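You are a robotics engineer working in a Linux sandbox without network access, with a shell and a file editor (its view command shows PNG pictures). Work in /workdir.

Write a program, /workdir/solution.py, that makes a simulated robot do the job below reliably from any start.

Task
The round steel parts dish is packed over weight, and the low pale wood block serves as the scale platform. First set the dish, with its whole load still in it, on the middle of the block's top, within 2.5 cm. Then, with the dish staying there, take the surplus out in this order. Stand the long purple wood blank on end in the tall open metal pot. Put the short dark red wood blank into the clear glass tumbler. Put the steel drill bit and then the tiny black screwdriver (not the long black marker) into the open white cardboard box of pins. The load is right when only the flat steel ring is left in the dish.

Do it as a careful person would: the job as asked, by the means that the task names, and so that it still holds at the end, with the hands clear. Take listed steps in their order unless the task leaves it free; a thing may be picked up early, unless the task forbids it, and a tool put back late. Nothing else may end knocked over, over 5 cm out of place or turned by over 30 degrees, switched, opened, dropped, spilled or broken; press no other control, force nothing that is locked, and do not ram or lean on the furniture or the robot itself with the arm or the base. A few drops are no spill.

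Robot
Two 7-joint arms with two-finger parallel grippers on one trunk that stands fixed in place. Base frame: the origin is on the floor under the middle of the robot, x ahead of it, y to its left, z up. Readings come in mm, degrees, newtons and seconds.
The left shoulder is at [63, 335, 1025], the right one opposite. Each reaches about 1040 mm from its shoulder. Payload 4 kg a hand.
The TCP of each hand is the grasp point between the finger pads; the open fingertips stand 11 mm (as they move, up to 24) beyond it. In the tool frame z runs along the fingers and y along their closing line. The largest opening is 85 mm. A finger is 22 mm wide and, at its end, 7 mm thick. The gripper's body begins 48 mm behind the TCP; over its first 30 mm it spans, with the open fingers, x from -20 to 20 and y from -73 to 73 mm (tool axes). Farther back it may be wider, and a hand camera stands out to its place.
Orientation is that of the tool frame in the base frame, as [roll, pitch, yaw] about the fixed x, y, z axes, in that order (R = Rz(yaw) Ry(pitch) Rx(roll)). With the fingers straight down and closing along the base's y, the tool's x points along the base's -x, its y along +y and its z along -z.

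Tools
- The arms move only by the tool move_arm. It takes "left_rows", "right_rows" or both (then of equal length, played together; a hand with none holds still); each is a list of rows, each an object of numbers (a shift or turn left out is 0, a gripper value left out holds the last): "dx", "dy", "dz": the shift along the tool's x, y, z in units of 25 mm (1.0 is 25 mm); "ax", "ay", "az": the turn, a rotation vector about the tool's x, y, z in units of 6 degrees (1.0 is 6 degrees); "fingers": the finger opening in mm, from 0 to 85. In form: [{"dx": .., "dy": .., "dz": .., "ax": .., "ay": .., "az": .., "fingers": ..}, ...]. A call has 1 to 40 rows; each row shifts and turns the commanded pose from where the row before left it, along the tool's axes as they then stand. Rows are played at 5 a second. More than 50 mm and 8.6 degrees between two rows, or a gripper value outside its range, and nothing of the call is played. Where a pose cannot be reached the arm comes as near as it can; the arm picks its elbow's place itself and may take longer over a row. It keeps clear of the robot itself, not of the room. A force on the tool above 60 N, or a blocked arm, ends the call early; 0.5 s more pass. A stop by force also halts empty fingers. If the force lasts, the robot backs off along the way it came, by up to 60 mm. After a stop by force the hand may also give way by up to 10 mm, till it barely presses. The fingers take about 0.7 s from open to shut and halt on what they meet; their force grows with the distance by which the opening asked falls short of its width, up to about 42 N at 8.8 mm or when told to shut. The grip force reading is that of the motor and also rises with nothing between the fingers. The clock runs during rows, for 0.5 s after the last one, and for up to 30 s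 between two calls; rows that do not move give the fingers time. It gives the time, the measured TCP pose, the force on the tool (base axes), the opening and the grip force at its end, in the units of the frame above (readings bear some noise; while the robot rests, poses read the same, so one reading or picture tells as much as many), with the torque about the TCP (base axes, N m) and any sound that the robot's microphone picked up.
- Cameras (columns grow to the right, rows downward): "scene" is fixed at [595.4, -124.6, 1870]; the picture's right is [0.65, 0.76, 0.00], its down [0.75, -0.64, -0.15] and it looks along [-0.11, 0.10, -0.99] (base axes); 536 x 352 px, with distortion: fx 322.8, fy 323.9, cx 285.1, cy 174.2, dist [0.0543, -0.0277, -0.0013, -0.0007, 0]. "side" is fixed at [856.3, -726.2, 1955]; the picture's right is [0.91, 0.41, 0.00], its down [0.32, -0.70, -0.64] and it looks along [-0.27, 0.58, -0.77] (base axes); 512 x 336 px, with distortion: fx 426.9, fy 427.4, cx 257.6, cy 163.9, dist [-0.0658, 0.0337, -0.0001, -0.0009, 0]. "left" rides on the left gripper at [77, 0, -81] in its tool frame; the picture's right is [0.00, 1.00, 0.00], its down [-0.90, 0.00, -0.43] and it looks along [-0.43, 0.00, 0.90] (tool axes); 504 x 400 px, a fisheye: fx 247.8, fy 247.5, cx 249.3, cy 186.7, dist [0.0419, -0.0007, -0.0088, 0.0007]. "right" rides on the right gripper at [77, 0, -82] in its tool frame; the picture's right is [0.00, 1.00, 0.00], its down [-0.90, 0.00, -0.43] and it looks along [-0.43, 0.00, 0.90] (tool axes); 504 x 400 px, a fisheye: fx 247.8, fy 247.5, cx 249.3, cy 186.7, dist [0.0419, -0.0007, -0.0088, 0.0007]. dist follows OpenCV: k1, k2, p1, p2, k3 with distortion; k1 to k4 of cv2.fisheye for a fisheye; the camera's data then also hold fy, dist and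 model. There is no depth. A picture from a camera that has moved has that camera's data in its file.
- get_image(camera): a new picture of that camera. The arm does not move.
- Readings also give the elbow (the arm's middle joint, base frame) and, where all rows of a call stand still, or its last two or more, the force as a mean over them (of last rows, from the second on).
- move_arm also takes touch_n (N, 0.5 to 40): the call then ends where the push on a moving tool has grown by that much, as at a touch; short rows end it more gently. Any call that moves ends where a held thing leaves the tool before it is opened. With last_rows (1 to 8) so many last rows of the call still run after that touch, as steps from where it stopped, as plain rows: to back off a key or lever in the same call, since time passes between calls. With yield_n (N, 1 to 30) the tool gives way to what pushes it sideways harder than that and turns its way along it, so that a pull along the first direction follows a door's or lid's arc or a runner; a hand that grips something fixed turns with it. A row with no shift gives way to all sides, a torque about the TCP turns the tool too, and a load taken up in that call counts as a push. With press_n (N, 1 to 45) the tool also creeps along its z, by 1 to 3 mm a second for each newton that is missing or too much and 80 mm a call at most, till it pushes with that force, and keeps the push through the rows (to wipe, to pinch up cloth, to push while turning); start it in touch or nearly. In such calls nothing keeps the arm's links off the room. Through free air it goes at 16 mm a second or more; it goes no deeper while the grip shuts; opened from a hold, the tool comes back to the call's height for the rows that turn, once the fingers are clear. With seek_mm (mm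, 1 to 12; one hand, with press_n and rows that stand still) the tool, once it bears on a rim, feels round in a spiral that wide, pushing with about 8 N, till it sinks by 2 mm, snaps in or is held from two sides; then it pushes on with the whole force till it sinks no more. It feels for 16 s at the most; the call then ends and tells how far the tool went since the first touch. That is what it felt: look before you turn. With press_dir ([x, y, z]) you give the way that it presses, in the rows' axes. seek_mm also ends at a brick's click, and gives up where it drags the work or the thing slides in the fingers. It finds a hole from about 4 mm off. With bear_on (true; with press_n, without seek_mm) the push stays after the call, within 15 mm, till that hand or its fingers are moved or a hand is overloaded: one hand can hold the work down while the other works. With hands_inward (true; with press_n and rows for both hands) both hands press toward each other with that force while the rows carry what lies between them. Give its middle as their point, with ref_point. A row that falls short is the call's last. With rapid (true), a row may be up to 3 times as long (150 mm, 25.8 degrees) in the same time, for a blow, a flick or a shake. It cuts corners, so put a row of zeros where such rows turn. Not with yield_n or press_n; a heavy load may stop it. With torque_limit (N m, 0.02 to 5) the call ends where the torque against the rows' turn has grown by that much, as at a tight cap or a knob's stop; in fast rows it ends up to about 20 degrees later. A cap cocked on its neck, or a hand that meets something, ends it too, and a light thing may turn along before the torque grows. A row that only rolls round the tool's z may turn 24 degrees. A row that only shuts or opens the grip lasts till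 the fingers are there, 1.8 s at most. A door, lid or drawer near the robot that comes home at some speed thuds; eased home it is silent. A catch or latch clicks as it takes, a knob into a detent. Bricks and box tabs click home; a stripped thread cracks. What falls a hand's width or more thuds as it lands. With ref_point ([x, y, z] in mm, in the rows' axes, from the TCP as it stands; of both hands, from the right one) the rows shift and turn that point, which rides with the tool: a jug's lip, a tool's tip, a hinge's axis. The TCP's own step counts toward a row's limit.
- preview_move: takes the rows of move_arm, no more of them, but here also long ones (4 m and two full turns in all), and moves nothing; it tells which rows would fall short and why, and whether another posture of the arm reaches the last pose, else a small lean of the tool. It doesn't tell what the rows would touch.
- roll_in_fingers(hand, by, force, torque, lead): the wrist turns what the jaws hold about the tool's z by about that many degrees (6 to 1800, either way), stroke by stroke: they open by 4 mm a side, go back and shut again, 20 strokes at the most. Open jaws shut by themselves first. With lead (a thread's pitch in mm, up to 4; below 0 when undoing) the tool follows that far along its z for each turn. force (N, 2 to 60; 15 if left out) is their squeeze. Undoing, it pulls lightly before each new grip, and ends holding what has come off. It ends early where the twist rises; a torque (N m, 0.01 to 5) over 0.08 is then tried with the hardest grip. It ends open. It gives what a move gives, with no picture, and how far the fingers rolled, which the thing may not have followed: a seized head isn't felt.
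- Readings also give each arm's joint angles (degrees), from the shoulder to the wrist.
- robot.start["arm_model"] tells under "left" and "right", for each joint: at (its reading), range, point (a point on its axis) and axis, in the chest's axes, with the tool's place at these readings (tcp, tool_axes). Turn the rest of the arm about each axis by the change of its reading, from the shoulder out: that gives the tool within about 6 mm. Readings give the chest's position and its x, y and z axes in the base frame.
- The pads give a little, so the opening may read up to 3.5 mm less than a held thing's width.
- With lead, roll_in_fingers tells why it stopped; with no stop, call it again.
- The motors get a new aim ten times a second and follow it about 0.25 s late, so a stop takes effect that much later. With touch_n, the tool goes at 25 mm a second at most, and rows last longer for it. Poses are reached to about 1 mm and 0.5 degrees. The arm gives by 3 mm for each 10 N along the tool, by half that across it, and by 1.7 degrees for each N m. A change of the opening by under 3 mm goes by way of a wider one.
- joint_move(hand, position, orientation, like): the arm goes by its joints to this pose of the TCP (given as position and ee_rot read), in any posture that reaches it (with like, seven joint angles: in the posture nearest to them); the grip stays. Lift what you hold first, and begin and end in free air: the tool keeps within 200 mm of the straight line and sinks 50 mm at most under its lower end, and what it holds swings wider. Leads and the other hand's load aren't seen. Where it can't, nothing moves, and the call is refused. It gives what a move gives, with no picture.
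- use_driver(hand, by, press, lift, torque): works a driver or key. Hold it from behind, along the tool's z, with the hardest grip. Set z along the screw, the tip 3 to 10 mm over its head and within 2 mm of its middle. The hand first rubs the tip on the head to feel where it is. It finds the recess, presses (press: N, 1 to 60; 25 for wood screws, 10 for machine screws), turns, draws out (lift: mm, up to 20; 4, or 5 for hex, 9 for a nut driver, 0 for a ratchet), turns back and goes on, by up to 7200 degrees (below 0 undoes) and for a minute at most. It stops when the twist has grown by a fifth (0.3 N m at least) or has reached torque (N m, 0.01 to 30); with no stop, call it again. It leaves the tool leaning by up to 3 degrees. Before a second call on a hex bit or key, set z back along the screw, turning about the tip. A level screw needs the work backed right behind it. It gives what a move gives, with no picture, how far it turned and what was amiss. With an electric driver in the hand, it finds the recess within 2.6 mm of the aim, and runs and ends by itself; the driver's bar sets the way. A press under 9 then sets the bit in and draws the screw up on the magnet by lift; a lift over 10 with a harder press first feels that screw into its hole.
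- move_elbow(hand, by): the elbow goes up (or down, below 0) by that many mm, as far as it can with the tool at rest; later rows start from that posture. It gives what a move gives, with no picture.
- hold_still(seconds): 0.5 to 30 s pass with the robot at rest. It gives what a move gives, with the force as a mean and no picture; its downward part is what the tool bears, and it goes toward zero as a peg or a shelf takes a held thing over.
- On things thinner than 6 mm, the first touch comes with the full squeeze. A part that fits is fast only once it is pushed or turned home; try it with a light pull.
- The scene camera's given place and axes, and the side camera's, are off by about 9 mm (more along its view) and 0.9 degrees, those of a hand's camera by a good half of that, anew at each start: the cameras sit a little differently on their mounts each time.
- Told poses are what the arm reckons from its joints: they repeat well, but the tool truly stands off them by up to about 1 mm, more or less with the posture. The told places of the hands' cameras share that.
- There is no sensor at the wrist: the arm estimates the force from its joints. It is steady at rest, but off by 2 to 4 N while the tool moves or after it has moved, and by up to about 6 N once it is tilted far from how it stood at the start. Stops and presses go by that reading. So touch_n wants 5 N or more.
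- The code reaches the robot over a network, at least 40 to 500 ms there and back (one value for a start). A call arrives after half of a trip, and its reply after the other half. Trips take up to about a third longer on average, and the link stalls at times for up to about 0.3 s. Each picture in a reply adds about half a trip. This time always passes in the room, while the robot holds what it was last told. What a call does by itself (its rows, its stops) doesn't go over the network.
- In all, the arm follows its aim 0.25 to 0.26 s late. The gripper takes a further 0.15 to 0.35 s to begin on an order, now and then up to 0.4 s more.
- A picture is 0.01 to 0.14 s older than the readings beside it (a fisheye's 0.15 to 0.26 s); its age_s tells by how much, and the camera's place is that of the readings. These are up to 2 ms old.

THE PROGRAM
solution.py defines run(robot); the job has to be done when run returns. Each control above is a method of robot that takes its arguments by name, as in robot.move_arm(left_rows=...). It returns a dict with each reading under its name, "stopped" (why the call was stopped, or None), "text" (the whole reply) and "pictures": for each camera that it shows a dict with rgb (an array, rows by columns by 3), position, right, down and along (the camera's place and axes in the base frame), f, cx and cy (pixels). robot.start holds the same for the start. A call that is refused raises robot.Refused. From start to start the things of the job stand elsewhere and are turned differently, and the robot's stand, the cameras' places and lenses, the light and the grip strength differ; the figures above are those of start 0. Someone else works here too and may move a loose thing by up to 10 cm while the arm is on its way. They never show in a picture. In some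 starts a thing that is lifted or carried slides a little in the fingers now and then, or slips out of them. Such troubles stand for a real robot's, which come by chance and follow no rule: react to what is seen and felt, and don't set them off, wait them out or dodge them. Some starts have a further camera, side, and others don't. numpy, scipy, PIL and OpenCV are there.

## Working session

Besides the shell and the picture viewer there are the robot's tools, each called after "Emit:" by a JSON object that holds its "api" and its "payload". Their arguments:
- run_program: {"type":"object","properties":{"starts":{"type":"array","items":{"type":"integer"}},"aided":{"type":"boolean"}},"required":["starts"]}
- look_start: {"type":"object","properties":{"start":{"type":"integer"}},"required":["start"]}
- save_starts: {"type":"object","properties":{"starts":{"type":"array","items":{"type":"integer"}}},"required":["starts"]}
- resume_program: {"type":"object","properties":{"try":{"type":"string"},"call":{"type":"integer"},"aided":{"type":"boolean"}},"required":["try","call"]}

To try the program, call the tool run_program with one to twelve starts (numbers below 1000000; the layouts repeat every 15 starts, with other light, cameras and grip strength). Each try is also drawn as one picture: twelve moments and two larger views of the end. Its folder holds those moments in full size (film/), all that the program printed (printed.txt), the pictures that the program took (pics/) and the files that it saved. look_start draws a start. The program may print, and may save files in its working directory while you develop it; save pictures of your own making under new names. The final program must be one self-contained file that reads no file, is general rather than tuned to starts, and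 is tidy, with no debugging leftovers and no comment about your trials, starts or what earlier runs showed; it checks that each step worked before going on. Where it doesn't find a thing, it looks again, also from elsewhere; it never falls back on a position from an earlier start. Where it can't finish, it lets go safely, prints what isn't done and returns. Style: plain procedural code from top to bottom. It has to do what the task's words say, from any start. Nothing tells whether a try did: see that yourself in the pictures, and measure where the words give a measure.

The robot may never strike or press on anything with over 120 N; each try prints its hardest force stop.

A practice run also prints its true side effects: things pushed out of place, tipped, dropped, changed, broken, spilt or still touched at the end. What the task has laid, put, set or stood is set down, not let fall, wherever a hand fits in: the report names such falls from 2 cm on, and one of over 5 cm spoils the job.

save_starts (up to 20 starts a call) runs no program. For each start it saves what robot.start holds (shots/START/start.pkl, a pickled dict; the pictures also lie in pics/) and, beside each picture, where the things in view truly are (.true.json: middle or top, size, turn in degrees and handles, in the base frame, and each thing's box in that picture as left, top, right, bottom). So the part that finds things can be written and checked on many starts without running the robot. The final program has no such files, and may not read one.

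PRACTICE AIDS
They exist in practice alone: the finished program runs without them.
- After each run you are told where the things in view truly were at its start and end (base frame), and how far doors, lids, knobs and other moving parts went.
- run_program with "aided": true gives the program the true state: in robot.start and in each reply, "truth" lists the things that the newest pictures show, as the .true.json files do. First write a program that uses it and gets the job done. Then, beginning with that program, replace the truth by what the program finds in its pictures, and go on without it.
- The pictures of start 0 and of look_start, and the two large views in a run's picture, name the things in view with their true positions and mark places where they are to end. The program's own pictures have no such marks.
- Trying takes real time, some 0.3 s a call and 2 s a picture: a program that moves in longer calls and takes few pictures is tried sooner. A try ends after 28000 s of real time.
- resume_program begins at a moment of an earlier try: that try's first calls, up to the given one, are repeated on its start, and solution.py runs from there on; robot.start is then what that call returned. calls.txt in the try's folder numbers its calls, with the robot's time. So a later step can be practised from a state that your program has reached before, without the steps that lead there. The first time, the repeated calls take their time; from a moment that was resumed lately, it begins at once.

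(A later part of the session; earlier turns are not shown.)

```bash
cd /workdir && cat src/g_plan.py src/h_see.py src/i_job.py; cat dev/wrap.py dev/off.py dev/build.sh dev/ev.sh dev/sheet2.py
```

```text
# ---------------------------------------------------------------- planning grips, set-downs and viewpoints

def tightness(gap, wanted):
    """A cost that grows as a gap falls short of the wanted one."""
    return np.where(gap < -1, np.inf, 6 * np.clip(1 - gap / wanted, 0, None) ** 2)


def support(things, name):
    """Height of the floor under a loose part."""
    return floor_of("dish", things["dish"]) if is_in(things, name, "dish") else BENCH


def grips_on(things, name):
    """Tool poses that grip the thing, the opening to come with, and what each costs."""
    if name == "dish":
        bearing, roll = grid(np.arange(0, 360, 15), (90, -90))
        grips = things[name] @ spin(vec(z=bearing)) @ shift(vec(63.5, 0, -4)) @ pointing(180, 20, roll) @ shift(vec(z=-24.5))
        balls, parts = hand_balls(22), {part: things[part] for part in LOAD if part in things}
        cost = tightness(clearance(parts, grips, balls), 8) + tightness(clearance(without(things, name, *LOAD), grips, balls), 25)
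        return grips, np.full(len(grips), 22), cost
    alongs, leans, widths, over_floor = GRIPS[name]
    along, lean, roll, end = grid(alongs, leans, (0, 180), (0, 180) if name in BLANKS else (0,))
    grips = things[name] @ spin(vec(z=end)) @ shift(vec(along)) @ pointing(0, lean, roll) @ shift(vec(z=-16))
    corners = np.c_[vec((-11, 11), 0, fingertip(10)), (0, 0)]
    back = np.maximum(support(things, name) + over_floor - lowest(grips, corners), 0) / -grips[:, 2, 2]
    grips = grips @ shift(vec(z=-back))
    parts = {part: things[part] for part in BLANKS + RODS if part in things and part != name}
    fixed = without(things, *LOAD)
    costs = np.array([tightness(clearance(parts, grips, hand_balls(width)) + 2, 7) + 12 / (width - 2 * HALF[name][1])
                      + tightness(clearance(fixed, grips, hand_balls(width)), 7) for width in widths])
    cost = costs.min(0) + (back / 7) ** 2 * (name in BLANKS) + np.abs(lean) / 20 * (name in RODS)
    return grips, np.take(widths, costs.argmin(0)), cost


def spots_for(things, name, yaw):
    """Poses in which the thing may be let go, and what each costs."""
    goal = JOBS[name]
    if name == "dish":
        choices = yaw, 0, 0, 0, 0
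    elif name == "purple":
        choices = np.arange(0, 360, 15), (-90, 90), 0, 0, 0
    elif name == "red":
        choices = np.arange(0, 360, 30), (-90, -75, -60, -45, 45, 60, 75, 90), (-15, -10, -5, 0, 5, 10, 15), 0, (0, 4, 8, 13, 20)
    else:
        choices = heading(things[goal][:3, 0]) + np.array([0, 180]), (-24, -12, 0, 12, 24), 0, (-30, -15, 0, 15, 30), (0, 5, 10, 17)
    bearing, pitch, along, roll, gap = grid(*choices)
    spots = shift(place_of(things[goal])) @ spin(vec(z=bearing)) @ shift(vec(along, roll * 0.45)) @ spin(vec(y=pitch))
    spots[:, 2, 3] = floor_of(goal, things[goal]) + np.abs(spots[:, 2, :3]) @ HALF[name] + gap
    cost = gap / 3 + (np.abs(pitch) + np.abs(roll)) / 12 * (name in RODS)
    if name == "red":
        cost += tightness(clearance({goal: things[goal]}, spots, thing_balls(name)), 6)
    return spots @ spin(vec(roll)), cost


def best_release(cell, things, hand, name, hold, yaw=None, near=None):
    """The tool pose for letting go of a thing held like this, and its cost."""
    spots, cost = spots_for(things, name, yaw)
    poses = spots @ np.linalg.inv(hold)
    keep = (poses[:, 2, 2] < -0.4) & (poses[:, 2, 3] > spots[:, 2, 3]) & np.isfinite(cost)
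    if not keep.any():
        return None, np.inf
    poses, cost, balls = poses[keep], cost[keep], hand_balls(RELEASE[name])
    cost += np.maximum(posture(cell, hand, poses)[1], posture(cell, hand, raised(poses, 110))[1])
    others = without(things, name, JOBS[name], *LOAD)
    cost += tightness(clearance(others, poses, balls), 20)
    cost += tightness(clearance({JOBS[name]: things[JOBS[name]]}, poses, balls), 6)
    if near is not None:
        cost += 3 * np.linalg.norm(poses[:, :3, :3] - near[:3, :3], axis=(1, 2))
    return poses[cost.argmin()], cost.min()


def best_transfer(cell, things, name, yaw=None):
    """The cheapest way to bring a thing to its place: hand, grip, opening and the pose for letting go."""
    grips, widths, grip_cost = grips_on(things, name)
    for failed in cell["failed grips"]:
        grip_cost = grip_cost + 3 * (np.linalg.norm((grips - failed) * (1, 1, 1, 0.02), axis=(1, 2)) < 0.4)
    best = {"cost": np.inf}
    for hand in HANDS:
        joints, strain = posture(cell, hand, grips)
        costs = grip_cost + np.maximum(strain, posture(cell, hand, raised(grips, 80))[1]) + 0.7 * (hand != cell["busy"])
        for index in np.argsort(costs):
            if costs[index] >= best["cost"]:
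                break
            release, cost = best_release(cell, things, hand, name, np.linalg.inv(grips[index]) @ things[name], yaw)
            if name == "dish" and cost < np.inf:
                way = posture(cell, hand, raised(line(grips[index], release, 40), 100))
                cost += way[1].max() if np.abs(np.diff([joints[index], *way[0]], axis=0)).max() < 60 else np.inf
            if costs[index] + cost < best["cost"]:
                best = dict(cost=costs[index] + cost, hand=hand, grip=grips[index], width=widths[index], release=release, yaw=yaw)
    return best


def best_dish_transfer(cell):
    """As best_transfer, with the dish turned so that the blanks can be taken out well afterwards."""
    things, best = cell["things"], {"cost": np.inf}
    for turn in (0, 25, -25, 55, -55, 90, -90, 130, -130, 170):
        if abs(turn) / 15 + 8 > best["cost"]:
            break
        yaw = heading(things["dish"][:3, 0]) + turn
        plan = best_transfer(cell, things, "dish", yaw)
        carry = spots_for(things, "dish", yaw)[0][0] @ np.linalg.inv(things["dish"])
        later = {name: carry @ pose if is_in(things, name, "dish") else pose for name, pose in things.items()}
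        plan["cost"] += abs(turn) / 15
        for name in BLANKS:
            if name in later and plan["cost"] < best["cost"]:
                plan["cost"] += min(best_transfer(cell, later, name)["cost"], 40)
                del later[name]
        best = min(best, plan, key=lambda option: option["cost"])
    return best


def viewpoints(cell, hand, name, turns, height):
    """Tool poses with one of these turns from which the hand's camera sees the thing well, and their costs."""
    camera = shift(vec(77, 0, -81.5)) @ spin(vec(y=-25.5))
    pose, balls = cell["things"][name], tool_balls(cell, hand)
    if hand not in cell["held"]:
        balls = hand_balls(85)
    x, y, z, index = grid(np.arange(-200, 201, 40), np.arange(-200, 201, 40), (height, height + 50), np.arange(len(turns)))
    target = apply(pose, outline(name if name in UPRIGHTS else "ring")[0][::4])
    poses = shift(target.mean(0) + vec(x, y, z) - (turns[index] @ camera)[:, :3, 3]) @ turns[index]
    sight = unit(apply(np.linalg.inv(poses @ camera), target))
    local = apply(np.linalg.inv(camera), balls[:, :3])
    reach = np.sqrt(np.clip(1 - (balls[:, 3] + 4) ** 2 / dot(local, local), 0, 1))
    front = local[:, 2] > 30
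    hidden = (np.float32(sight) @ np.float32(unit(local[front])).T > reach[front]).any(-1)
    hidden |= (np.abs(sight[..., 0]) > 0.6) | (sight[..., 2] < 0.62)
    cost = 14 * hidden.mean(-1) + (np.hypot(x, y) / z / 0.55) ** 2 + z / 80 + 4 * (1 - sight[..., 2].mean(-1))
    keep = np.argsort(cost)[:400]
    poses, cost = poses[keep], cost[keep]
    carried = cell["held"].get(hand, (None,))[0]
    gap = clearance(without(cell["things"], carried, *LOAD * (carried == "dish")), poses, balls)
    gap = np.minimum(gap, lowest(poses, balls) - BENCH - 35)
    return poses, cost + posture(cell, hand, poses)[1] + tightness(gap - 22, 25)


# ---------------------------------------------------------------- keeping track of the things

def locate(cell, views, name, low, high, floor=BENCH):
    """Looks for a thing on a floor within a rectangle, and notes its pose if it is there."""
    if name in BLANKS:
        pose, fit = find_blank(views, name, floor, low, high)
    else:
        pose, fit = find_outline(views, name, floor + HALF[name][2], low, high)
    if fit > FOUND[name]:
        cell["things"][name] = pose
    return fit > FOUND[name]


def relocate(cell, views, name):
    """Finds an upright thing again, near where it last stood; what lies in it moves along."""
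    things = cell["things"]
    old = things[name]
    inside = [part for part in LOAD if part in things and is_in(things, part, name)]
    if not locate(cell, views, name, old[:2, 3] - 115, old[:2, 3] + 115, old[2, 3] - HALF[name][2]):
        return False
    for part in inside:
        things[part] = shift(place_of(things[name]) - place_of(old)) @ things[part]
    return True


def read_dish(cell, views):
    """Finds the parts that are still to be in the dish, and gives the names of those that are."""
    dish, found = cell["things"]["dish"], []
    for name in BLANKS + RODS:
        if name not in cell["done"] and locate(cell, views, name, dish[:2, 3] - 45, dish[:2, 3] + 45, floor_of("dish", dish)):
            found.append(name)
            views = blot(views, {name: cell["things"][name]})
    return found


def refit(views, name, pose, axes, spread):
    """Improves a pose by small shifts and turns along the given axes."""
    views = colour_gain(views, name) if name in BLANKS else views
    fit = silhouette_fit if name in BLANKS else edge_fit
    spread = np.array(spread, float)

    def moved(p):
        return axes @ shift(p[..., :3]) @ spin(p[..., 3:]) @ np.linalg.inv(axes) @ pose

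    best, score = best_fit(lambda p: fit(views, name, moved(p)) - 0.004 * np.sum((p / (spread + 0.01)) ** 2, -1),
                           np.zeros(6), spread, 10, 150)
    return moved(best), score


def survey(cell):
    """Looks over the whole bench with both hands; the first time, this also sights their cameras in."""
    views = []
    for hand, side in (("left", 1), ("right", -1)):
        pair = []
        for x, y, lean in ((480, 220, 25), (690, 140, 37)):
            travel(cell, hand, shift(vec(x, side * y, 1220)) @ pointing(-side * (lean - 25), lean), fingers=85)
            act(cell, "hold_still", seconds=0.5)
            pair.append(look(cell, hand))
        if hand not in cell["mounts"]:
            both = dict(pair[1], grey=(pair[0]["grey"] + pair[1]["grey"]) / 2)
            cell["mounts"][hand] = mount_error(both, tool(cell, hand))
            pair = [make_view(cell, hand, view["picture"]) for view in pair]
        views += pair
    return views


def inspect(cell, hand, name, turn=None, count=1):
    """Pictures of a thing from close by, from as many places as asked."""
    if turn is None:
        outward = heading(place_of(cell["things"][name]) - vec(63, 335 if hand == "left" else -335))
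        turns = pointing(*grid(outward + np.array([-35, 0, 35]), (10, 22, 35, 50)))
    else:
        turns = (shift(-place_of(turn)) @ turn)[None]
    poses, costs = viewpoints(cell, hand, name, turns, 150)
    views = []
    for _ in range(count + 2):
        now = tool(cell, hand)
        pick = np.argmin(costs + np.linalg.norm((poses - now) * (1, 1, 1, 0.004), axis=(1, 2)))
        if len(views) < count and travel(cell, hand, poses[pick], fingers=None if hand in cell["held"] else 85):
            follow(cell, hand, [tool(cell, hand)])
            views.append(look(cell, hand))
        costs = costs + 10 * (np.linalg.norm(place_of(poses) - place_of(poses[pick]), axis=1) < 75)
    return views


# ---------------------------------------------------------------- the job

def holding(cell, hand, name):
    return HELD[name][0] < opening(cell, hand) < HELD[name][1]


def lower(cell, hand, goal):
    """Moves gently to the goal until something is touched; gives the distance that is left."""
    follow(cell, hand, line(tool(cell, hand), goal, 5), touch=8)
    return np.linalg.norm(place_of(goal) - place_of(tool(cell, hand)))


def pick(cell, name):
    """Grips and lifts a thing that has just been seen; gives the plan, or None if that did not work."""
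    things = cell["things"]
    plan = best_dish_transfer(cell) if name == "dish" else best_transfer(cell, things, name)
    if plan["cost"] == np.inf:
        return None
    hand, grip, seen = plan["hand"], plan["grip"], things[name]
    back = -grip[:3, 2] if name == "dish" else UP
    hover = shift(back * 55) @ grip
    onward = [grip, *line(raised(grip, 90), raised(plan["release"], 60), 40)] if name == "dish" else [grip, raised(grip, 60)]
    if not travel(cell, hand, hover, onward, plan["width"]):
        cell["failed grips"].append(grip)
        return None
    act(cell, "hold_still", seconds=0.5)
    views = [look(cell, hand)]
    if is_in(things, name, "dish"):
        relocate(cell, views, "dish")
    if np.linalg.norm(place_of(things[name]) - place_of(seen)) > 12:
        return None
    if name != "dish":
        things[name], _ = refit(views, name, things[name], shift(place_of(things[name])), (2, 2, 0, 0, 0, 2))
    grip = things[name] @ np.linalg.inv(seen) @ grip
    hover = shift(back * 55) @ grip
    follow(cell, hand, line(tool(cell, hand), shift(back * 35) @ grip, 10))
    if lower(cell, hand, grip) < 4:
        set_fingers(cell, hand, 0)
        if holding(cell, hand, name):
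            cell["held"][hand] = name, np.linalg.inv(tool(cell, hand)) @ things[name]
            follow(cell, hand, sweep(tool(cell, hand), raised(grip, 45), UP, 0, 9))
            return plan
        set_fingers(cell, hand, plan["width"])
    cell["failed grips"].append(grip)
    follow(cell, hand, line(tool(cell, hand), hover, 15))
    return None


def put(cell, name, plan):
    """Sets the held thing down in its place; tells whether it was let go there."""
    things, hand, release, goal = cell["things"], plan["hand"], plan["release"], JOBS[name]
    for _ in range(4):
        views = inspect(cell, hand, goal, release)
        if not holding(cell, hand, name):
            return False
        now = tool(cell, hand)
        pose, _ = refit(views[-1:], name, now @ cell["held"][hand][1], now @ shift(vec(z=15)), (3, 0.5, 2, 2 * (name == "dish"), 4, 0))
        hold = np.linalg.inv(now) @ pose
        cell["held"][hand] = name, hold
        if not relocate(cell, blot(views, {name: pose}), goal):
            continue
        release, cost = best_release(cell, things, hand, name, hold, plan["yaw"], release)
        if cost == np.inf:
            return False
        above = raised(release, things[goal][2, 3] + HALF[goal][2] + 25 - lowest(release, tool_balls(cell, hand)))
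        if not travel(cell, hand, above, [release]):
            continue
        act(cell, "hold_still", seconds=0.5)
        look(cell, hand)
        left = lower(cell, hand, shift(-2 * UP) @ release)
        if not holding(cell, hand, name):
            return False
        if left < 14:
            things[name] = tool(cell, hand) @ hold
            set_fingers(cell, hand, RELEASE[name])
            del cell["held"][hand]
            now = tool(cell, hand)
            follow(cell, hand, line(now, shift((-now[:3, 2] if name == "dish" else UP) * 65) @ now, 13))
            return True
        follow(cell, hand, line(tool(cell, hand), above, 15))
    return False


def do_step(cell, name):
    things = cell["things"]
    for _ in range(4):
        views = inspect(cell, cell["busy"], "dish", count=2)
        if not relocate(cell, views, "dish") or name not in read_dish(cell, views) + ["dish"]:
            continue
        plan = pick(cell, name)
        if plan is None:
            continue
        before = things["dish"]
        placed = put(cell, name, plan)
        cell["held"].clear()
        if name == "dish":
            for part in LOAD:
                if part in things:
                    things[part] = things["dish"] @ np.linalg.inv(before) @ things[part]
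        inspect(cell, plan["hand"], JOBS[name])
        return placed
    return False


def run(robot):
    cell = {"robot": robot, "now": dict(robot.start), "arms": robot.start["arm_model"], "mounts": {}, "things": {},
            "held": {}, "busy": None, "done": [], "failed grips": []}
    unwind_wrists(cell)
    views = survey(cell)
    for name in UPRIGHTS:
        locate(cell, views, name, (400, -600), (1020, 500))
    for name in JOBS:
        if not do_step(cell, name):
            print("not done:", name)
            break
        cell["done"].append(name)
    inspect(cell, cell["busy"], "dish")
    park(cell, cell["busy"])


# ======== development logging ========
import pickle, time, traceback
_N={'dish':'steel parts dish','block':'low wood block','purple':'purple wood blank','red':'red hardwood blank','pot':'tin pot','tumbler':'tumbler','bit':'20 mm Forstner bit','box':'box of panel pins','screwdriver':'mini screwdriver','ring':'opener plate'}
_S=dict(truth={},n=0,cell=None,calls=0,where=[],rel={})
np.set_printoptions(precision=1,suppress=True,linewidth=200)
def L(*a):
    t=_S['cell']['now']['t'] if _S['cell'] else 0
    open('log.txt','a').write(f"{t:6.1f} c{_S['calls']} "+' '.join(map(str,a))+'\n')
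def _true(name):
    t=_S['truth'].get(_N[name]); return None if t is None else np.array(t['centre'],float)
def _watch(cell,r,what):
    carried=[n for n,_ in cell['held'].values()]
    if 'dish' in carried: carried+=list(LOAD)
    for t in r.get('truth',[]):
        if 'centre' not in t: continue
        old=_S['truth'].get(t['name'])
        if old and np.linalg.norm(np.subtract(old['centre'],t['centre']))>3 and t['name'] not in [_N[n] for n in carried]:
            L('MOVED',t['name'],old['centre'],old.get('yaw'),'->',t['centre'],t.get('yaw'),t.get('tilt'),'during',what,_S['where'][-2:],'tcp',cell['busy'] and place_of(tool(cell,cell['busy'])))
        _S['truth'][t['name']]=t
    for h,(n,_) in cell['held'].items():
        if any(t['name']==_N[n] for t in r.get('truth',[])):
            rel=(np.linalg.inv(tool(cell,h))@np.r_[_true(n),1])[:3]; old=_S['rel'].get(n)
            if old is None or np.linalg.norm(old-rel)>2.5: L('INHAND',n,rel,'tilt',_S['truth'][_N[n]]['tilt'],'w',opening(cell,h),_S['where'][-2:]); _S['rel'][n]=rel
_act=act
def act(cell,control,**k):
    _S['cell']=cell; r=_act(cell,control,**k); _S['calls']+=1
    if r.get('stopped'): L('STOP',control,r['stopped'],[np.array(cell['now'][h+'_force']) for h in HANDS if h==cell['busy']])
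    for line_ in r['text'].split('\n'):
        if 'sound' in line_.lower() or 'heard' in line_.lower(): L('SOUND',line_[:200])
    _watch(cell,r,control)
    if control=='get_image':
        _S['n']+=1
        if SAVE: pickle.dump(dict(pictures=r['pictures'],truth=dict(_S['truth']),mounts=cell['mounts'],extra=dict(things=dict(cell['things']),held=dict(cell['held']),done=list(cell['done']),where=list(_S['where'])),state={a:b for a,b in cell['now'].items() if a not in('pictures','truth','text')}),open(f"v{_S['n']:02d}.pkl",'wb'))
    return r
def _wrap(fn,show):
    f=globals()[fn]
    def g(*a,**k):
        _S['where'].append(fn+''.join(':'+x for x in a if isinstance(x,str)))
        try: r=f(*a,**k)
        finally: _S['where'].pop()
        s=show(r,*a,**k)
        if s is not None: L(fn,s)
        return r
    globals()[fn]=g
def _err(name,pose):
    t=_true(name); return f"{name} at {place_of(pose).round()} yaw {heading(pose[:3,0]):.0f} pitch {np.degrees(np.arcsin(np.clip(pose[2,0],-1,1))):.0f}"+('' if t is None else f" err {place_of(pose)-t}")
_wrap('find_outline',lambda r,v,n,*a,**k:f"v{_S['n']} {_err(n,r[0])} fit {r[1]:.2f}")
_wrap('find_blank',lambda r,v,n,*a,**k:f"v{_S['n']} {_err(n,r[0])} fit {r[1]:.2f}")
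_wrap('refit',lambda r,v,n,p,*a,**k:f"v{_S['n']} {_err(n,r[0])} fit {r[1]:.2f} by {place_of(r[0])-place_of(p)} {turn_between(p,r[0])}")
_wrap('travel',lambda r,c,h,g,*a,**k:None if r else f"FAILED {h} {place_of(g)} {np.array(c['now'][h+'_joint angles'])} want {posture(c,h,g)}")
_wrap('swing',lambda r,c,h,g:f"{h} {place_of(g)} {_S['where']}")
_wrap('lower',lambda r,c,h,g:f"left {r:.1f} force {np.array(c['now'][h+'_force'])}")
_wrap('set_fingers',lambda r,c,h,w:f"{w} -> {opening(c,h)}")
_tl=lambda q:round(float(np.degrees(np.arccos(-q[2,2]))))
_wrap('pick',lambda r,c,n:f"{n} "+('NONE' if r is None else f"{r['hand']} cost {r['cost']:.1f} w{r['width']} tilt {_tl(r['grip'])}>{_tl(r['release'])} yaw {r['yaw']}"))
_wrap('put',lambda r,c,n,p:f"{n} {r} true {_true(n)} tilt {_S['truth'].get(_N[n],{}).get('tilt')} goal {_true(JOBS[n])}")
_wrap('inspect',lambda r,*a,**k:None)
_wrap('do_step',lambda r,c,n:f"{n} {r} =========")
if CHEAT:
    _fo=find_outline
    def find_outline(views,name,z,low,high):
        pose,fit=_fo(views,name,z,low,high); t=_true(name)
        if name in RODS and t is not None and np.all(t[:2]>np.array(low)-10) and np.all(t[:2]<np.array(high)+10):
            yaw=_S['truth'][_N['dish']]['yaw']+(58 if name=='bit' else 93)
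            if np.linalg.norm(t[:2]-pose[:2,3])>6 or abs((heading(pose[:3,0])-yaw+180)%360-180)>15 or fit<=FOUND[name]:
                L('CHEAT',name,round(yaw)); return standing(np.r_[t[:2],z,yaw]),1.0
        return pose,fit
_run=run
def run(robot):
    try: _run(robot)
    except Exception: L(traceback.format_exc()); print('CRASH')
    L('END')
import pickle,glob,sys,time,numpy as np,cv2,os,warnings
for f in sorted(glob.glob('/workdir/src/*.py')): exec(compile(open(f).read(),f,'exec'))
NAMES={'dish':'steel parts dish','block':'low wood block','purple':'purple wood blank','red':'red hardwood blank','pot':'tin pot','tumbler':'tumbler','bit':'20 mm Forstner bit','box':'box of panel pins','screwdriver':'mini screwdriver'}
RUNS=sorted(glob.glob('/workdir/runs/00[67]_*'))
def load(path,mounts={}):
    r=pickle.load(open(path,'rb')); cam,p=list(r['pictures'].items())[0]
    cell=dict(now=r['state'],mounts=mounts,held={},things={})
    t=r['truth']; t={x['name']:x for x in t} if isinstance(t,list) else t
    p['hands']=[(tool(cell,h),opening(cell,h)) for h in HANDS]; mounts=mounts or r.get('mounts',{}); cell['mounts']=mounts; v=make_view(cell,cam,p); v['extra']=r.get('extra'); v['cam']=cam; v['cell']=cell; v['truth']={k:t[n] for k,n in NAMES.items() if n in t}
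    return v
def sheet(ims,cols,out):
    h=max(i.shape[0] for i in ims); w=max(i.shape[1] for i in ims)
    ims=[np.pad(i,((0,h-i.shape[0]),(0,w-i.shape[1]),(0,0))) for i in ims]
    while len(ims)%cols: ims.append(ims[0]*0)
    cv2.imwrite(out,np.vstack([np.hstack(ims[i:i+cols]) for i in range(0,len(ims),cols)])[...,::-1])
np.set_printoptions(precision=2,suppress=True,linewidth=200)
#!/bin/sh
# usage: build.sh final | build.sh CHEAT SAVE
cd /workdir
if [ "$1" = final ]; then cat src/*.py > solution.py; else (cat src/*.py; echo "CHEAT=$1; SAVE=$2"; cat dev/wrap.py) > solution.py; fi
python3 -c "exec(open('solution.py').read())"; wc -l solution.py
#!/bin/sh
# ev.sh pattern runs...
p="$1"; shift
for r in "$@"; do echo "== $r"; grep -E "$p" $r/log.txt | sed -e 's/the force on the tool changed by as much as was asked.*got/TOUCH/; s/move_arm stopped in//; s/  */ /g' | cut -c1-${W:-170}; done
import sys,pickle,cv2,numpy as np,glob
out=sys.argv[1]; sc=float(sys.argv[2]); cols=int(sys.argv[3]); ims=[]
for f in sys.argv[4:]:
    r=pickle.load(open(f,'rb'))
    for c,p in r['pictures'].items():
        im=np.zeros((400,504,3),np.uint8); a=p['rgb'][:,:504,::-1]; im[:a.shape[0],:a.shape[1]]=a
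        im=cv2.resize(im,None,fx=sc,fy=sc,interpolation=cv2.INTER_CUBIC if sc>1 else cv2.INTER_AREA); cv2.putText(im,f[-24:-4],(5,15),0,0.5,(0,255,255),1); ims.append(im)
while len(ims)%cols: ims.append(ims[0]*0)
cv2.imwrite(out,np.vstack([np.hstack(ims[i:i+cols]) for i in range(0,len(ims),cols)]))
```

```bash
cd /workdir && ls runs/ | tail -30; W=200 dev/ev.sh '.' runs/009_start32 | head -70
```

```text
004_start0
005_start0
006_start16
006_start17
006_start18
006_start19
006_start20
006_start21
007_start22
007_start23
007_start24
007_start25
007_start26
007_start27
007_start28
007_start29
007_start30
008_start0
009_start31
009_start32
009_start33
009_start34
009_start35
009_start36
009_start37
009_start38
009_start39
009_start40
009_start41
009_start43
== runs/009_start32
 31.6 c14 find_outline v4 dish at [613. 122. 921.] yaw 0 pitch 0 err [1.1 1.6 0. ] fit 0.41
 31.6 c14 find_outline v4 block at [ 675. -198. 922.] yaw 85 pitch 0 err [1.2 1. 0.5] fit 0.47
 31.6 c14 find_outline v4 pot at [ 873. -186. 950.] yaw 0 pitch 0 err [-0.3 1.6 0. ] fit 0.42
 31.6 c14 find_outline v4 tumbler at [ 517. -234. 946.] yaw 0 pitch 0 err [-0.4 1.2 0. ] fit 0.23
 31.6 c14 find_outline v4 box at [473. -97. 926.] yaw 5 pitch 0 err [0.9 4.1 0. ] fit 0.30
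 47.6 c20 find_outline v6 dish at [612. 121. 921.] yaw 0 pitch 0 err [-0. 1.1 0. ] fit 0.37
 47.6 c20 find_blank v6 purple at [614. 121. 932.] yaw 91 pitch 0 err [ 2.2 1.6 -4.2] fit 0.90
 47.6 c20 find_blank v6 red at [643. 128. 925.] yaw 88 pitch -0 err [0.7 1.5 0.8] fit 1.01
 47.6 c20 find_outline v6 screwdriver at [607. 103. 918.] yaw -34 pitch 0 err [ -5.4 -54.2 0.5] fit 0.15
 47.6 c20 CHEAT screwdriver 3
 47.6 c20 find_outline v6 bit at [606. 99. 922.] yaw -31 pitch 0 err [ 0.3 1.2 -0.5] fit 0.22
 63.1 c23 find_outline v7 dish at [612. 120. 921.] yaw 0 pitch 0 err [0. 0.1 0. ] fit 0.26
 67.9 c25 lower left 1.0 force [-0.7 0.8 -0.6]
 69.9 c26 set_fingers 0 -> 4.4
 72.6 c27 INHAND dish [ 3.3 -59.9 43.6] tilt 2 w 4.4 ['do_step:dish', 'pick:dish']
 72.6 c27 pick dish right cost 18.3 w22 tilt 20>20 yaw 0.0
 79.0 c30 refit v8 dish at [733. -75. 999.] yaw 0 pitch -0 err [-0.8 0.1 0.9] fit 0.37 by [ 1.2 -1.6 -0.6] [-0.2 0.6 0.1]
 79.0 c30 find_outline v8 block at [ 675. -200. 922.] yaw 85 pitch 0 err [ 0.8 -0.6 0.5] fit 0.31
 88.5 c34 lower left 1.9 force [-2. 0. -1.2]
 90.3 c35 set_fingers 24 -> 23.9
 92.3 c36 put dish True true [ 675. -199. 966.] tilt 0 goal [ 674. -199. 922.]
 97.8 c39 do_step dish True =========
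 107.5 c45 find_outline v12 dish at [ 676. -199. 967.] yaw 0 pitch 0 err [0.7 0.3 0.6] fit 0.34
 107.5 c45 find_blank v12 purple at [ 677. -197. 971.] yaw 89 pitch 0 err [ 2.1 3.2 -10.3] fit 0.60
 107.5 c45 find_blank v12 red at [ 706. -193. 970.] yaw 86 pitch 0 err [0.9 0.5 1.3] fit 0.86
 107.5 c45 find_outline v12 screwdriver at [ 668. -215. 964.] yaw -37 pitch 0 err [ -8.9 -52.2 1.1] fit 0.14
 107.5 c45 CHEAT screwdriver 1
 107.5 c45 find_outline v12 bit at [ 669. -220. 967.] yaw -34 pitch 0 err [0.6 0.5 0.1] fit 0.25
 107.5 c45 pick purple NONE
 119.1 c51 find_outline v14 dish at [ 676. -199. 967.] yaw 0 pitch 0 err [0.7 0.4 0.6] fit 0.34
 119.1 c51 find_blank v14 purple at [ 677. -196. 972.] yaw 89 pitch 1 err [ 2. 3.9 -9.1] fit 0.59
 119.1 c51 find_blank v14 red at [ 706. -192. 971.] yaw 86 pitch -1 err [0.6 1.2 1.7] fit 0.85
 119.1 c51 find_outline v14 screwdriver at [ 668. -215. 964.] yaw -37 pitch 0 err [ -8.8 -52.3 1.1] fit 0.15
 119.1 c51 CHEAT screwdriver 1
 119.1 c51 find_outline v14 bit at [ 669. -220. 967.] yaw -34 pitch 0 err [0.7 0.7 0.1] fit 0.24
 119.1 c51 pick purple NONE
 130.6 c57 find_outline v16 dish at [ 676. -199. 967.] yaw 0 pitch 0 err [0.6 0.2 0.6] fit 0.33
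 130.6 c57 find_blank v16 purple at [ 677. -196. 971.] yaw 89 pitch 1 err [ 2.1 3.8 -10.1] fit 0.59
 130.6 c57 find_blank v16 red at [ 706. -192. 971.] yaw 85 pitch -1 err [0.7 0.8 1.6] fit 0.85
 130.6 c57 find_outline v16 screwdriver at [ 668. -215. 964.] yaw -37 pitch 0 err [ -9.2 -51.8 1.1] fit 0.15
 130.6 c57 CHEAT screwdriver 1
 130.6 c57 find_outline v16 bit at [ 668. -220. 967.] yaw -34 pitch 0 err [0.4 0.8 0.1] fit 0.26
 130.6 c57 pick purple NONE
 142.2 c63 find_outline v18 dish at [ 675. -199. 967.] yaw 0 pitch 0 err [0.3 0.3 0.6] fit 0.33
 142.2 c63 find_blank v18 purple at [ 677. -196. 971.] yaw 89 pitch 0 err [ 1.9 3.9 -10.3] fit 0.60
 142.2 c63 find_blank v18 red at [ 706. -192. 971.] yaw 86 pitch -1 err [0.5 0.9 1.6] fit 0.87
 142.2 c63 find_outline v18 screwdriver at [ 668. -216. 964.] yaw -37 pitch 0 err [ -8.9 -52.9 1.1] fit 0.13
 142.2 c63 CHEAT screwdriver 1
 142.2 c63 find_outline v18 bit at [ 668. -221. 967.] yaw -35 pitch 0 err [0.3 0.5 0.1] fit 0.25
 142.2 c63 pick purple NONE
 142.2 c63 do_step purple False =========
 153.9 c67 END
```

View /workdir/start0/pics/000_side.png

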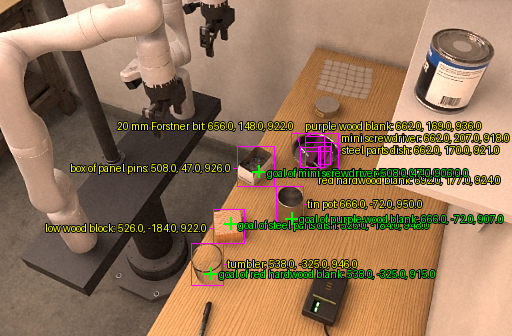

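```bash
cd /workdir && for s in 31 32 33 34 35 36 37 38 39 40 41 43; do echo "== $s"; grep -E "find_blank" runs/009_start$s/log.txt | awk '{$1="";$2="";$3="";print}' | sed 's/at \[[^]]*\]//' | head -6 | tr '\n' ';' | sed 's/  */ /g'; echo; done; python3 dev/sheet2.py /tmp/a.png 1.5 2 runs/009_start32/v05.pkl runs/009_start32/v06.pkl runs/009_start32/v11.pkl runs/009_start32/v12.pkl
```

```text
== 31
 v6 purple yaw 90 pitch 1 err [-0.5 1.1 -6.2] fit 0.95; v6 red yaw 87 pitch -1 err [-1.9 -0.3 1.2] fit 0.97; v12 purple yaw 88 pitch 3 err [ 0.3 0.2 -4.1] fit 0.81; v12 red yaw 86 pitch -0 err [-1.6 1. 1.3] fit 0.98; v18 red yaw 88 pitch -1 err [ 0.6 -0.4 2. ] fit 0.92;
== 32
 v6 purple yaw 91 pitch 0 err [ 2.2 1.6 -4.2] fit 0.90; v6 red yaw 88 pitch -0 err [0.7 1.5 0.8] fit 1.01; v12 purple yaw 89 pitch 0 err [ 2.1 3.2 -10.3] fit 0.60; v12 red yaw 86 pitch 0 err [0.9 0.5 1.3] fit 0.86; v14 purple yaw 89 pitch 1 err [ 2. 3.9 -9.1] fit 0.59; v14 red yaw 86 pitch -1 err [0.6 1.2 1.7] fit 0.85;
== 33
 v6 purple yaw 90 pitch 2 err [ 2.1 2.6 -6.7] fit 0.97; v6 red yaw 89 pitch 0 err [1.9 1.1 0.7] fit 0.99; v12 purple yaw 121 pitch 1 err [ 3.1 0.7 -2.3] fit 0.99; v12 red yaw 119 pitch 0 err [ 0.6 -0.5 2.4] fit 1.01; v15 purple yaw 120 pitch -1 err [-0.2 1.8 -8.3] fit 0.67; v15 red yaw 119 pitch 0 err [ 0.2 -0.3 2.3] fit 0.99;
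== 34
 v6 purple yaw 90 pitch -1 err [ 4.5 2.9 -6.5] fit 0.99; v6 red yaw 87 pitch -4 err [1.1 1.2 2.4] fit 1.06; v12 purple yaw 94 pitch -2 err [2.3 2. 0.1] fit 1.08; v12 red yaw 93 pitch -1 err [0.6 1.8 1.2] fit 1.05;
== 35
 v6 purple yaw 90 pitch -1 err [ 1. 0.8 -1.7] fit 0.96; v6 red yaw 86 pitch -3 err [-0.4 0.5 2. ] fit 1.03; v12 purple yaw 95 pitch 2 err [ 0.3 1.2 -6.4] fit 0.80; v12 red yaw 92 pitch -0 err [-0.8 1. 0.3] fit 0.97; v15 purple yaw 95 pitch 1 err [ 0.4 2.7 -7.1] fit 0.69; v15 red yaw 93 pitch -1 err [-0.8 0.5 0.4] fit 0.91;
== 36
 v6 purple yaw 90 pitch -3 err [ 2. 0.4 -1.7] fit 1.02; v6 red yaw 88 pitch -3 err [-0.3 0.6 2.2] fit 1.02; v12 purple yaw 95 pitch -1 err [ 2.4 1. -8.3] fit 0.74; v12 red yaw 93 pitch -0 err [0.7 0.4 1.8] fit 0.89; v14 purple yaw 95 pitch 0 err [ 1.3 2.6 -8. ] fit 0.59; v14 red yaw 93 pitch -1 err [0.5 0.7 2.2] fit 0.88;
== 37
 v6 purple yaw 89 pitch -3 err [ 2. 1.9 -2.5] fit 0.99; v6 red yaw 88 pitch -3 err [-0.1 0.6 1.9] fit 0.98; v12 purple yaw 96 pitch -0 err [-0.3 17.8 -7.7] fit 0.26; v12 red yaw 92 pitch -1 err [-1.1 -0.3 4.3] fit 0.26; v14 purple yaw 95 pitch -1 err [ 0.5 1.2 -4.3] fit 0.82; v14 red yaw 94 pitch -0 err [-0.5 2. 4. ] fit 0.88;
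== 38
 v6 purple yaw 90 pitch -2 err [ 3.2 1.8 -7.2] fit 0.98; v6 red yaw 88 pitch -2 err [-0.4 -0.3 1.5] fit 1.01; v12 purple yaw 93 pitch -4 err [ 2.6 -0.4 -1.7] fit 0.86; v12 red yaw 91 pitch -0 err [-0.2 0.3 2.1] fit 0.96;
== 39
 v6 purple yaw 91 pitch 0 err [ 3.7 2.8 -6.3] fit 1.00; v6 red yaw 88 pitch -2 err [0.8 1. 1.9] fit 0.97; v12 purple yaw 61 pitch -2 err [ 0.4 -0.8 0.8] fit 0.97; v12 red yaw 59 pitch 2 err [0.1 0.4 1.5] fit 1.03; v18 red yaw 59 pitch 1 err [0.5 0.3 1.2] fit 1.03;
== 40
 v6 purple yaw 90 pitch -5 err [ 0.6 0.6 -0.6] fit 1.11; v6 red yaw 88 pitch -3 err [-1.2 -0.1 2.2] fit 1.00; v12 purple yaw 63 pitch -3 err [ 1.7 -3.2 -2.2] fit 0.83; v12 red yaw 60 pitch -3 err [-0.6 0.1 2.7] fit 0.89; v18 red yaw 62 pitch -0 err [ 0.5 -0.8 1.7] fit 1.02;
== 41
 v6 purple yaw 90 pitch 1 err [ 0.5 2.4 -6. ] fit 0.97; v6 red yaw 88 pitch 0 err [-0.1 0.8 0.8] fit 0.98; v12 purple yaw 88 pitch -1 err [-0.1 3.4 -5.8] fit 0.56; v12 red yaw 86 pitch 5 err [-2.3 0.1 3.6] fit 0.92; v15 purple yaw 89 pitch -2 err [ 0.7 -0.6 -8.4] fit 0.68; v15 red yaw 86 pitch -1 err [-0.7 0.8 1.2] fit 0.86;
== 43
 v6 purple yaw 89 pitch -3 err [ 2.7 1. -1.2] fit 1.16; v6 red yaw 89 pitch 3 err [0.8 2.1 1.9] fit 0.94; v12 purple yaw 94 pitch 3 err [ 2.1 2.4 -7.4] fit 0.71; v12 red yaw 93 pitch 3 err [1.6 1. 2.1] fit 1.04; v18 red yaw 95 pitch -0 err [-0.2 1.6 0.6] fit 0.29; v20 red yaw 95 pitch 0 err [0.6 1.3 0.6] fit 0.26;
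```

View /tmp/a.png

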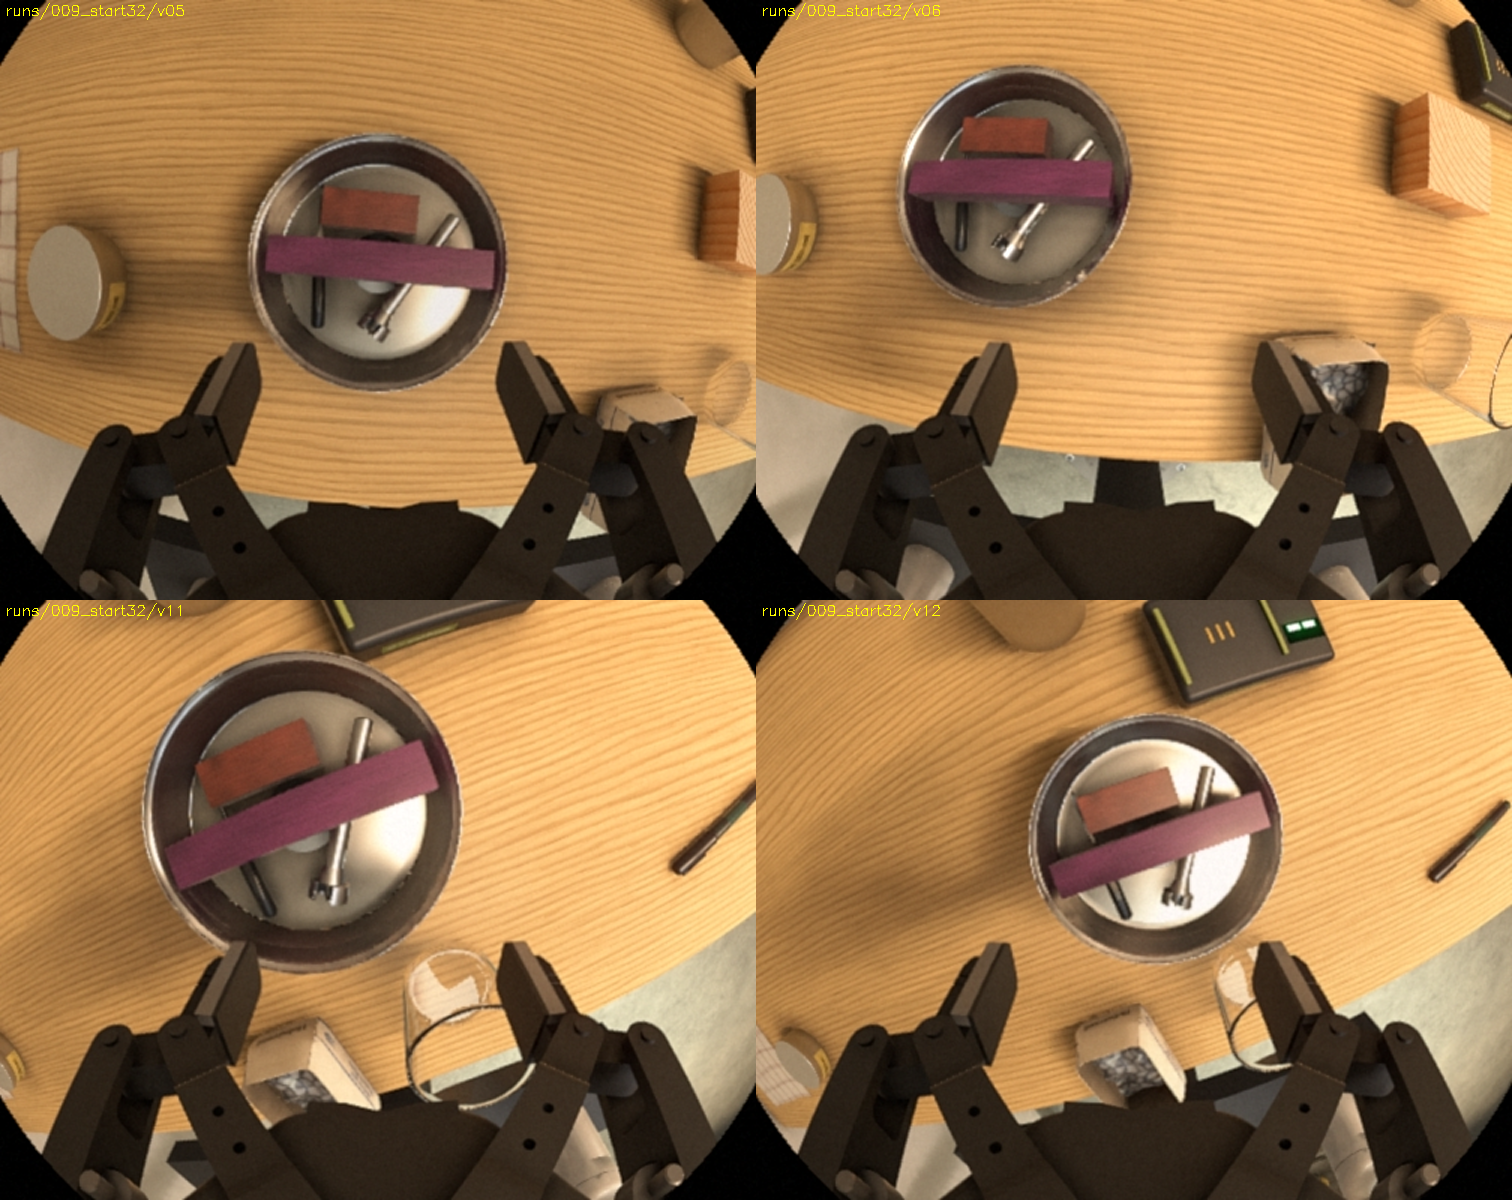

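```bash
cd /workdir && for s in 34 38; do W=220 dev/ev.sh '.' runs/009_start$s | awk '/do_step dish/{f=1} f' | grep -v -E "screwdriver| bit " | head -40; done
```

```text
 89.8 c39 do_step dish True =========
 98.0 c45 find_outline v12 dish at [616. -6. 966.] yaw 0 pitch 0 err [0.7 2.2 0.1] fit 0.36
 98.0 c45 find_blank v12 purple at [617. -7. 981.] yaw 94 pitch -2 err [2.3 2. 0.1] fit 1.08
 98.0 c45 find_blank v12 red at [645. 5. 970.] yaw 93 pitch -1 err [0.6 1.8 1.2] fit 1.05
 109.1 c48 find_outline v13 dish at [616. -10. 966.] yaw 0 pitch 0 err [ 0.6 -2. 0.1] fit 0.27
 109.1 c48 refit v13 purple at [616. -9. 981.] yaw 95 pitch -2 err [1.2 0.1 0.1] fit 0.60 by [-0.9 2.4 0. ] [-0. -0. 0.5]
 113.4 c50 lower left 0.5 force [ 1.6 -2. 0. ]
 115.0 c51 set_fingers 0 -> 21.3
 117.3 c52 INHAND purple [-35.8 0.7 35.8] tilt 89 w 21.3 ['do_step:purple', 'pick:purple']
 117.3 c52 pick purple right cost 7.4 w30 tilt 28>60 yaw None
 125.3 c55 refit v14 purple at [ 914. -61. 1043.] yaw 30 pitch -79 err [10.2 5.5 1.6] fit 0.09 by [8.6 4.9 1.2] [-0. 11.2 -0. ]
 125.3 c55 find_outline v14 pot at [945. 33. 950.] yaw 0 pitch 0 err [1.8 2.2 0. ] fit 0.53
 125.3 c55 put purple False true [ 904. -67. 1041.] tilt 90 goal [943. 31. 950.]
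 129.9 c56 MOVED purple wood blank [904.0, -67.0, 1041.0] 48.0 -> [904.0, -66.0, 963.0] -141.0 90 during move_arm ['inspect:right:pot', 'travel:right'] tcp [ 875.8 -2.1 1037.4]
 130.9 c58 do_step purple False =========
 141.8 c62 END
 80.8 c39 do_step dish True =========
 86.5 c45 find_outline v12 dish at [ 568. -110. 968.] yaw 0 pitch 0 err [0.6 0.3 1.6] fit 0.34
 86.5 c45 find_blank v12 purple at [ 570. -110. 979.] yaw 93 pitch -4 err [ 2.6 -0.4 -1.7] fit 0.86
 86.5 c45 find_blank v12 red at [ 597. -101. 971.] yaw 91 pitch -0 err [-0.2 0.3 2.1] fit 0.96
 100.2 c49 find_outline v13 dish at [ 563. -106. 968.] yaw 0 pitch 0 err [-3.8 3.6 1.6] fit 0.20
 100.2 c49 refit v13 purple at [ 565. -112. 979.] yaw 92 pitch -4 err [-2.4 -2. -1.7] fit -0.21 by [-0.5 -4.9 0. ] [ 0.1 0. -0.9]
 103.5 c51 lower left 0.3 force [ 0.3 -1. 2.5]
 105.1 c52 MOVED purple wood blank [567.0, -110.0, 981.0] -87.0 -> [564.0, -111.0, 982.0] -88.0 90 during move_arm ['pick:purple', 'set_fingers:left'] tcp [562.7 -55.4 989.2]
 105.1 c52 set_fingers 0 -> 21.2
 107.3 c53 INHAND purple [-41.9 -1.4 36.7] tilt 90 w 21.2 ['do_step:purple', 'pick:purple']
 107.3 c53 pick purple left cost 10.9 w30 tilt 34>60 yaw None
 114.6 c54 INHAND purple [-43.1 1. 37.1] tilt 90 w 20.7 ['inspect:left:pot', 'travel:left']
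 115.3 c56 refit v14 purple at [ 884. 316. 1038.] yaw 150 pitch 77 err [14.1 -6.8 1.8] fit 0.12 by [11. -6.2 1.8] [ -0. -12.5 -0. ]
 115.3 c56 find_outline v14 pot at [912. 223. 950.] yaw 0 pitch 0 err [4.4 1.5 0. ] fit 0.24
 122.2 c60 STOP row 10 (left hand): TOUCH [array([ 2.7, -2. , 1.1])]
 122.2 c60 lower left 93.6 force [ 2.7 -2. 1.1]
 127.1 c64 refit v16 purple at [ 862. 296. 1029.] yaw 164 pitch 83 err [22.6 -5.2 -0.9] fit 0.23 by [ 6.7 -1.6 0.9] [-0. -6.6 -0. ]
 127.1 c64 find_outline v16 pot at [912. 223. 950.] yaw 0 pitch 0 err [4.1 1.8 0. ] fit 0.30
 127.1 c64 put purple False true [ 839. 301. 1030.] tilt 90 goal [908. 221. 950.]
 130.5 c65 MOVED purple wood blank [839.0, 301.0, 1030.0] 165.0 -> [760.0, 321.0, 911.0] -15.0 90 during move_arm ['inspect:left:pot', 'travel:left'] tcp [ 884.4 220.8 1087.1]
 131.3 c67 do_step purple False =========
 140.9 c71 END
```

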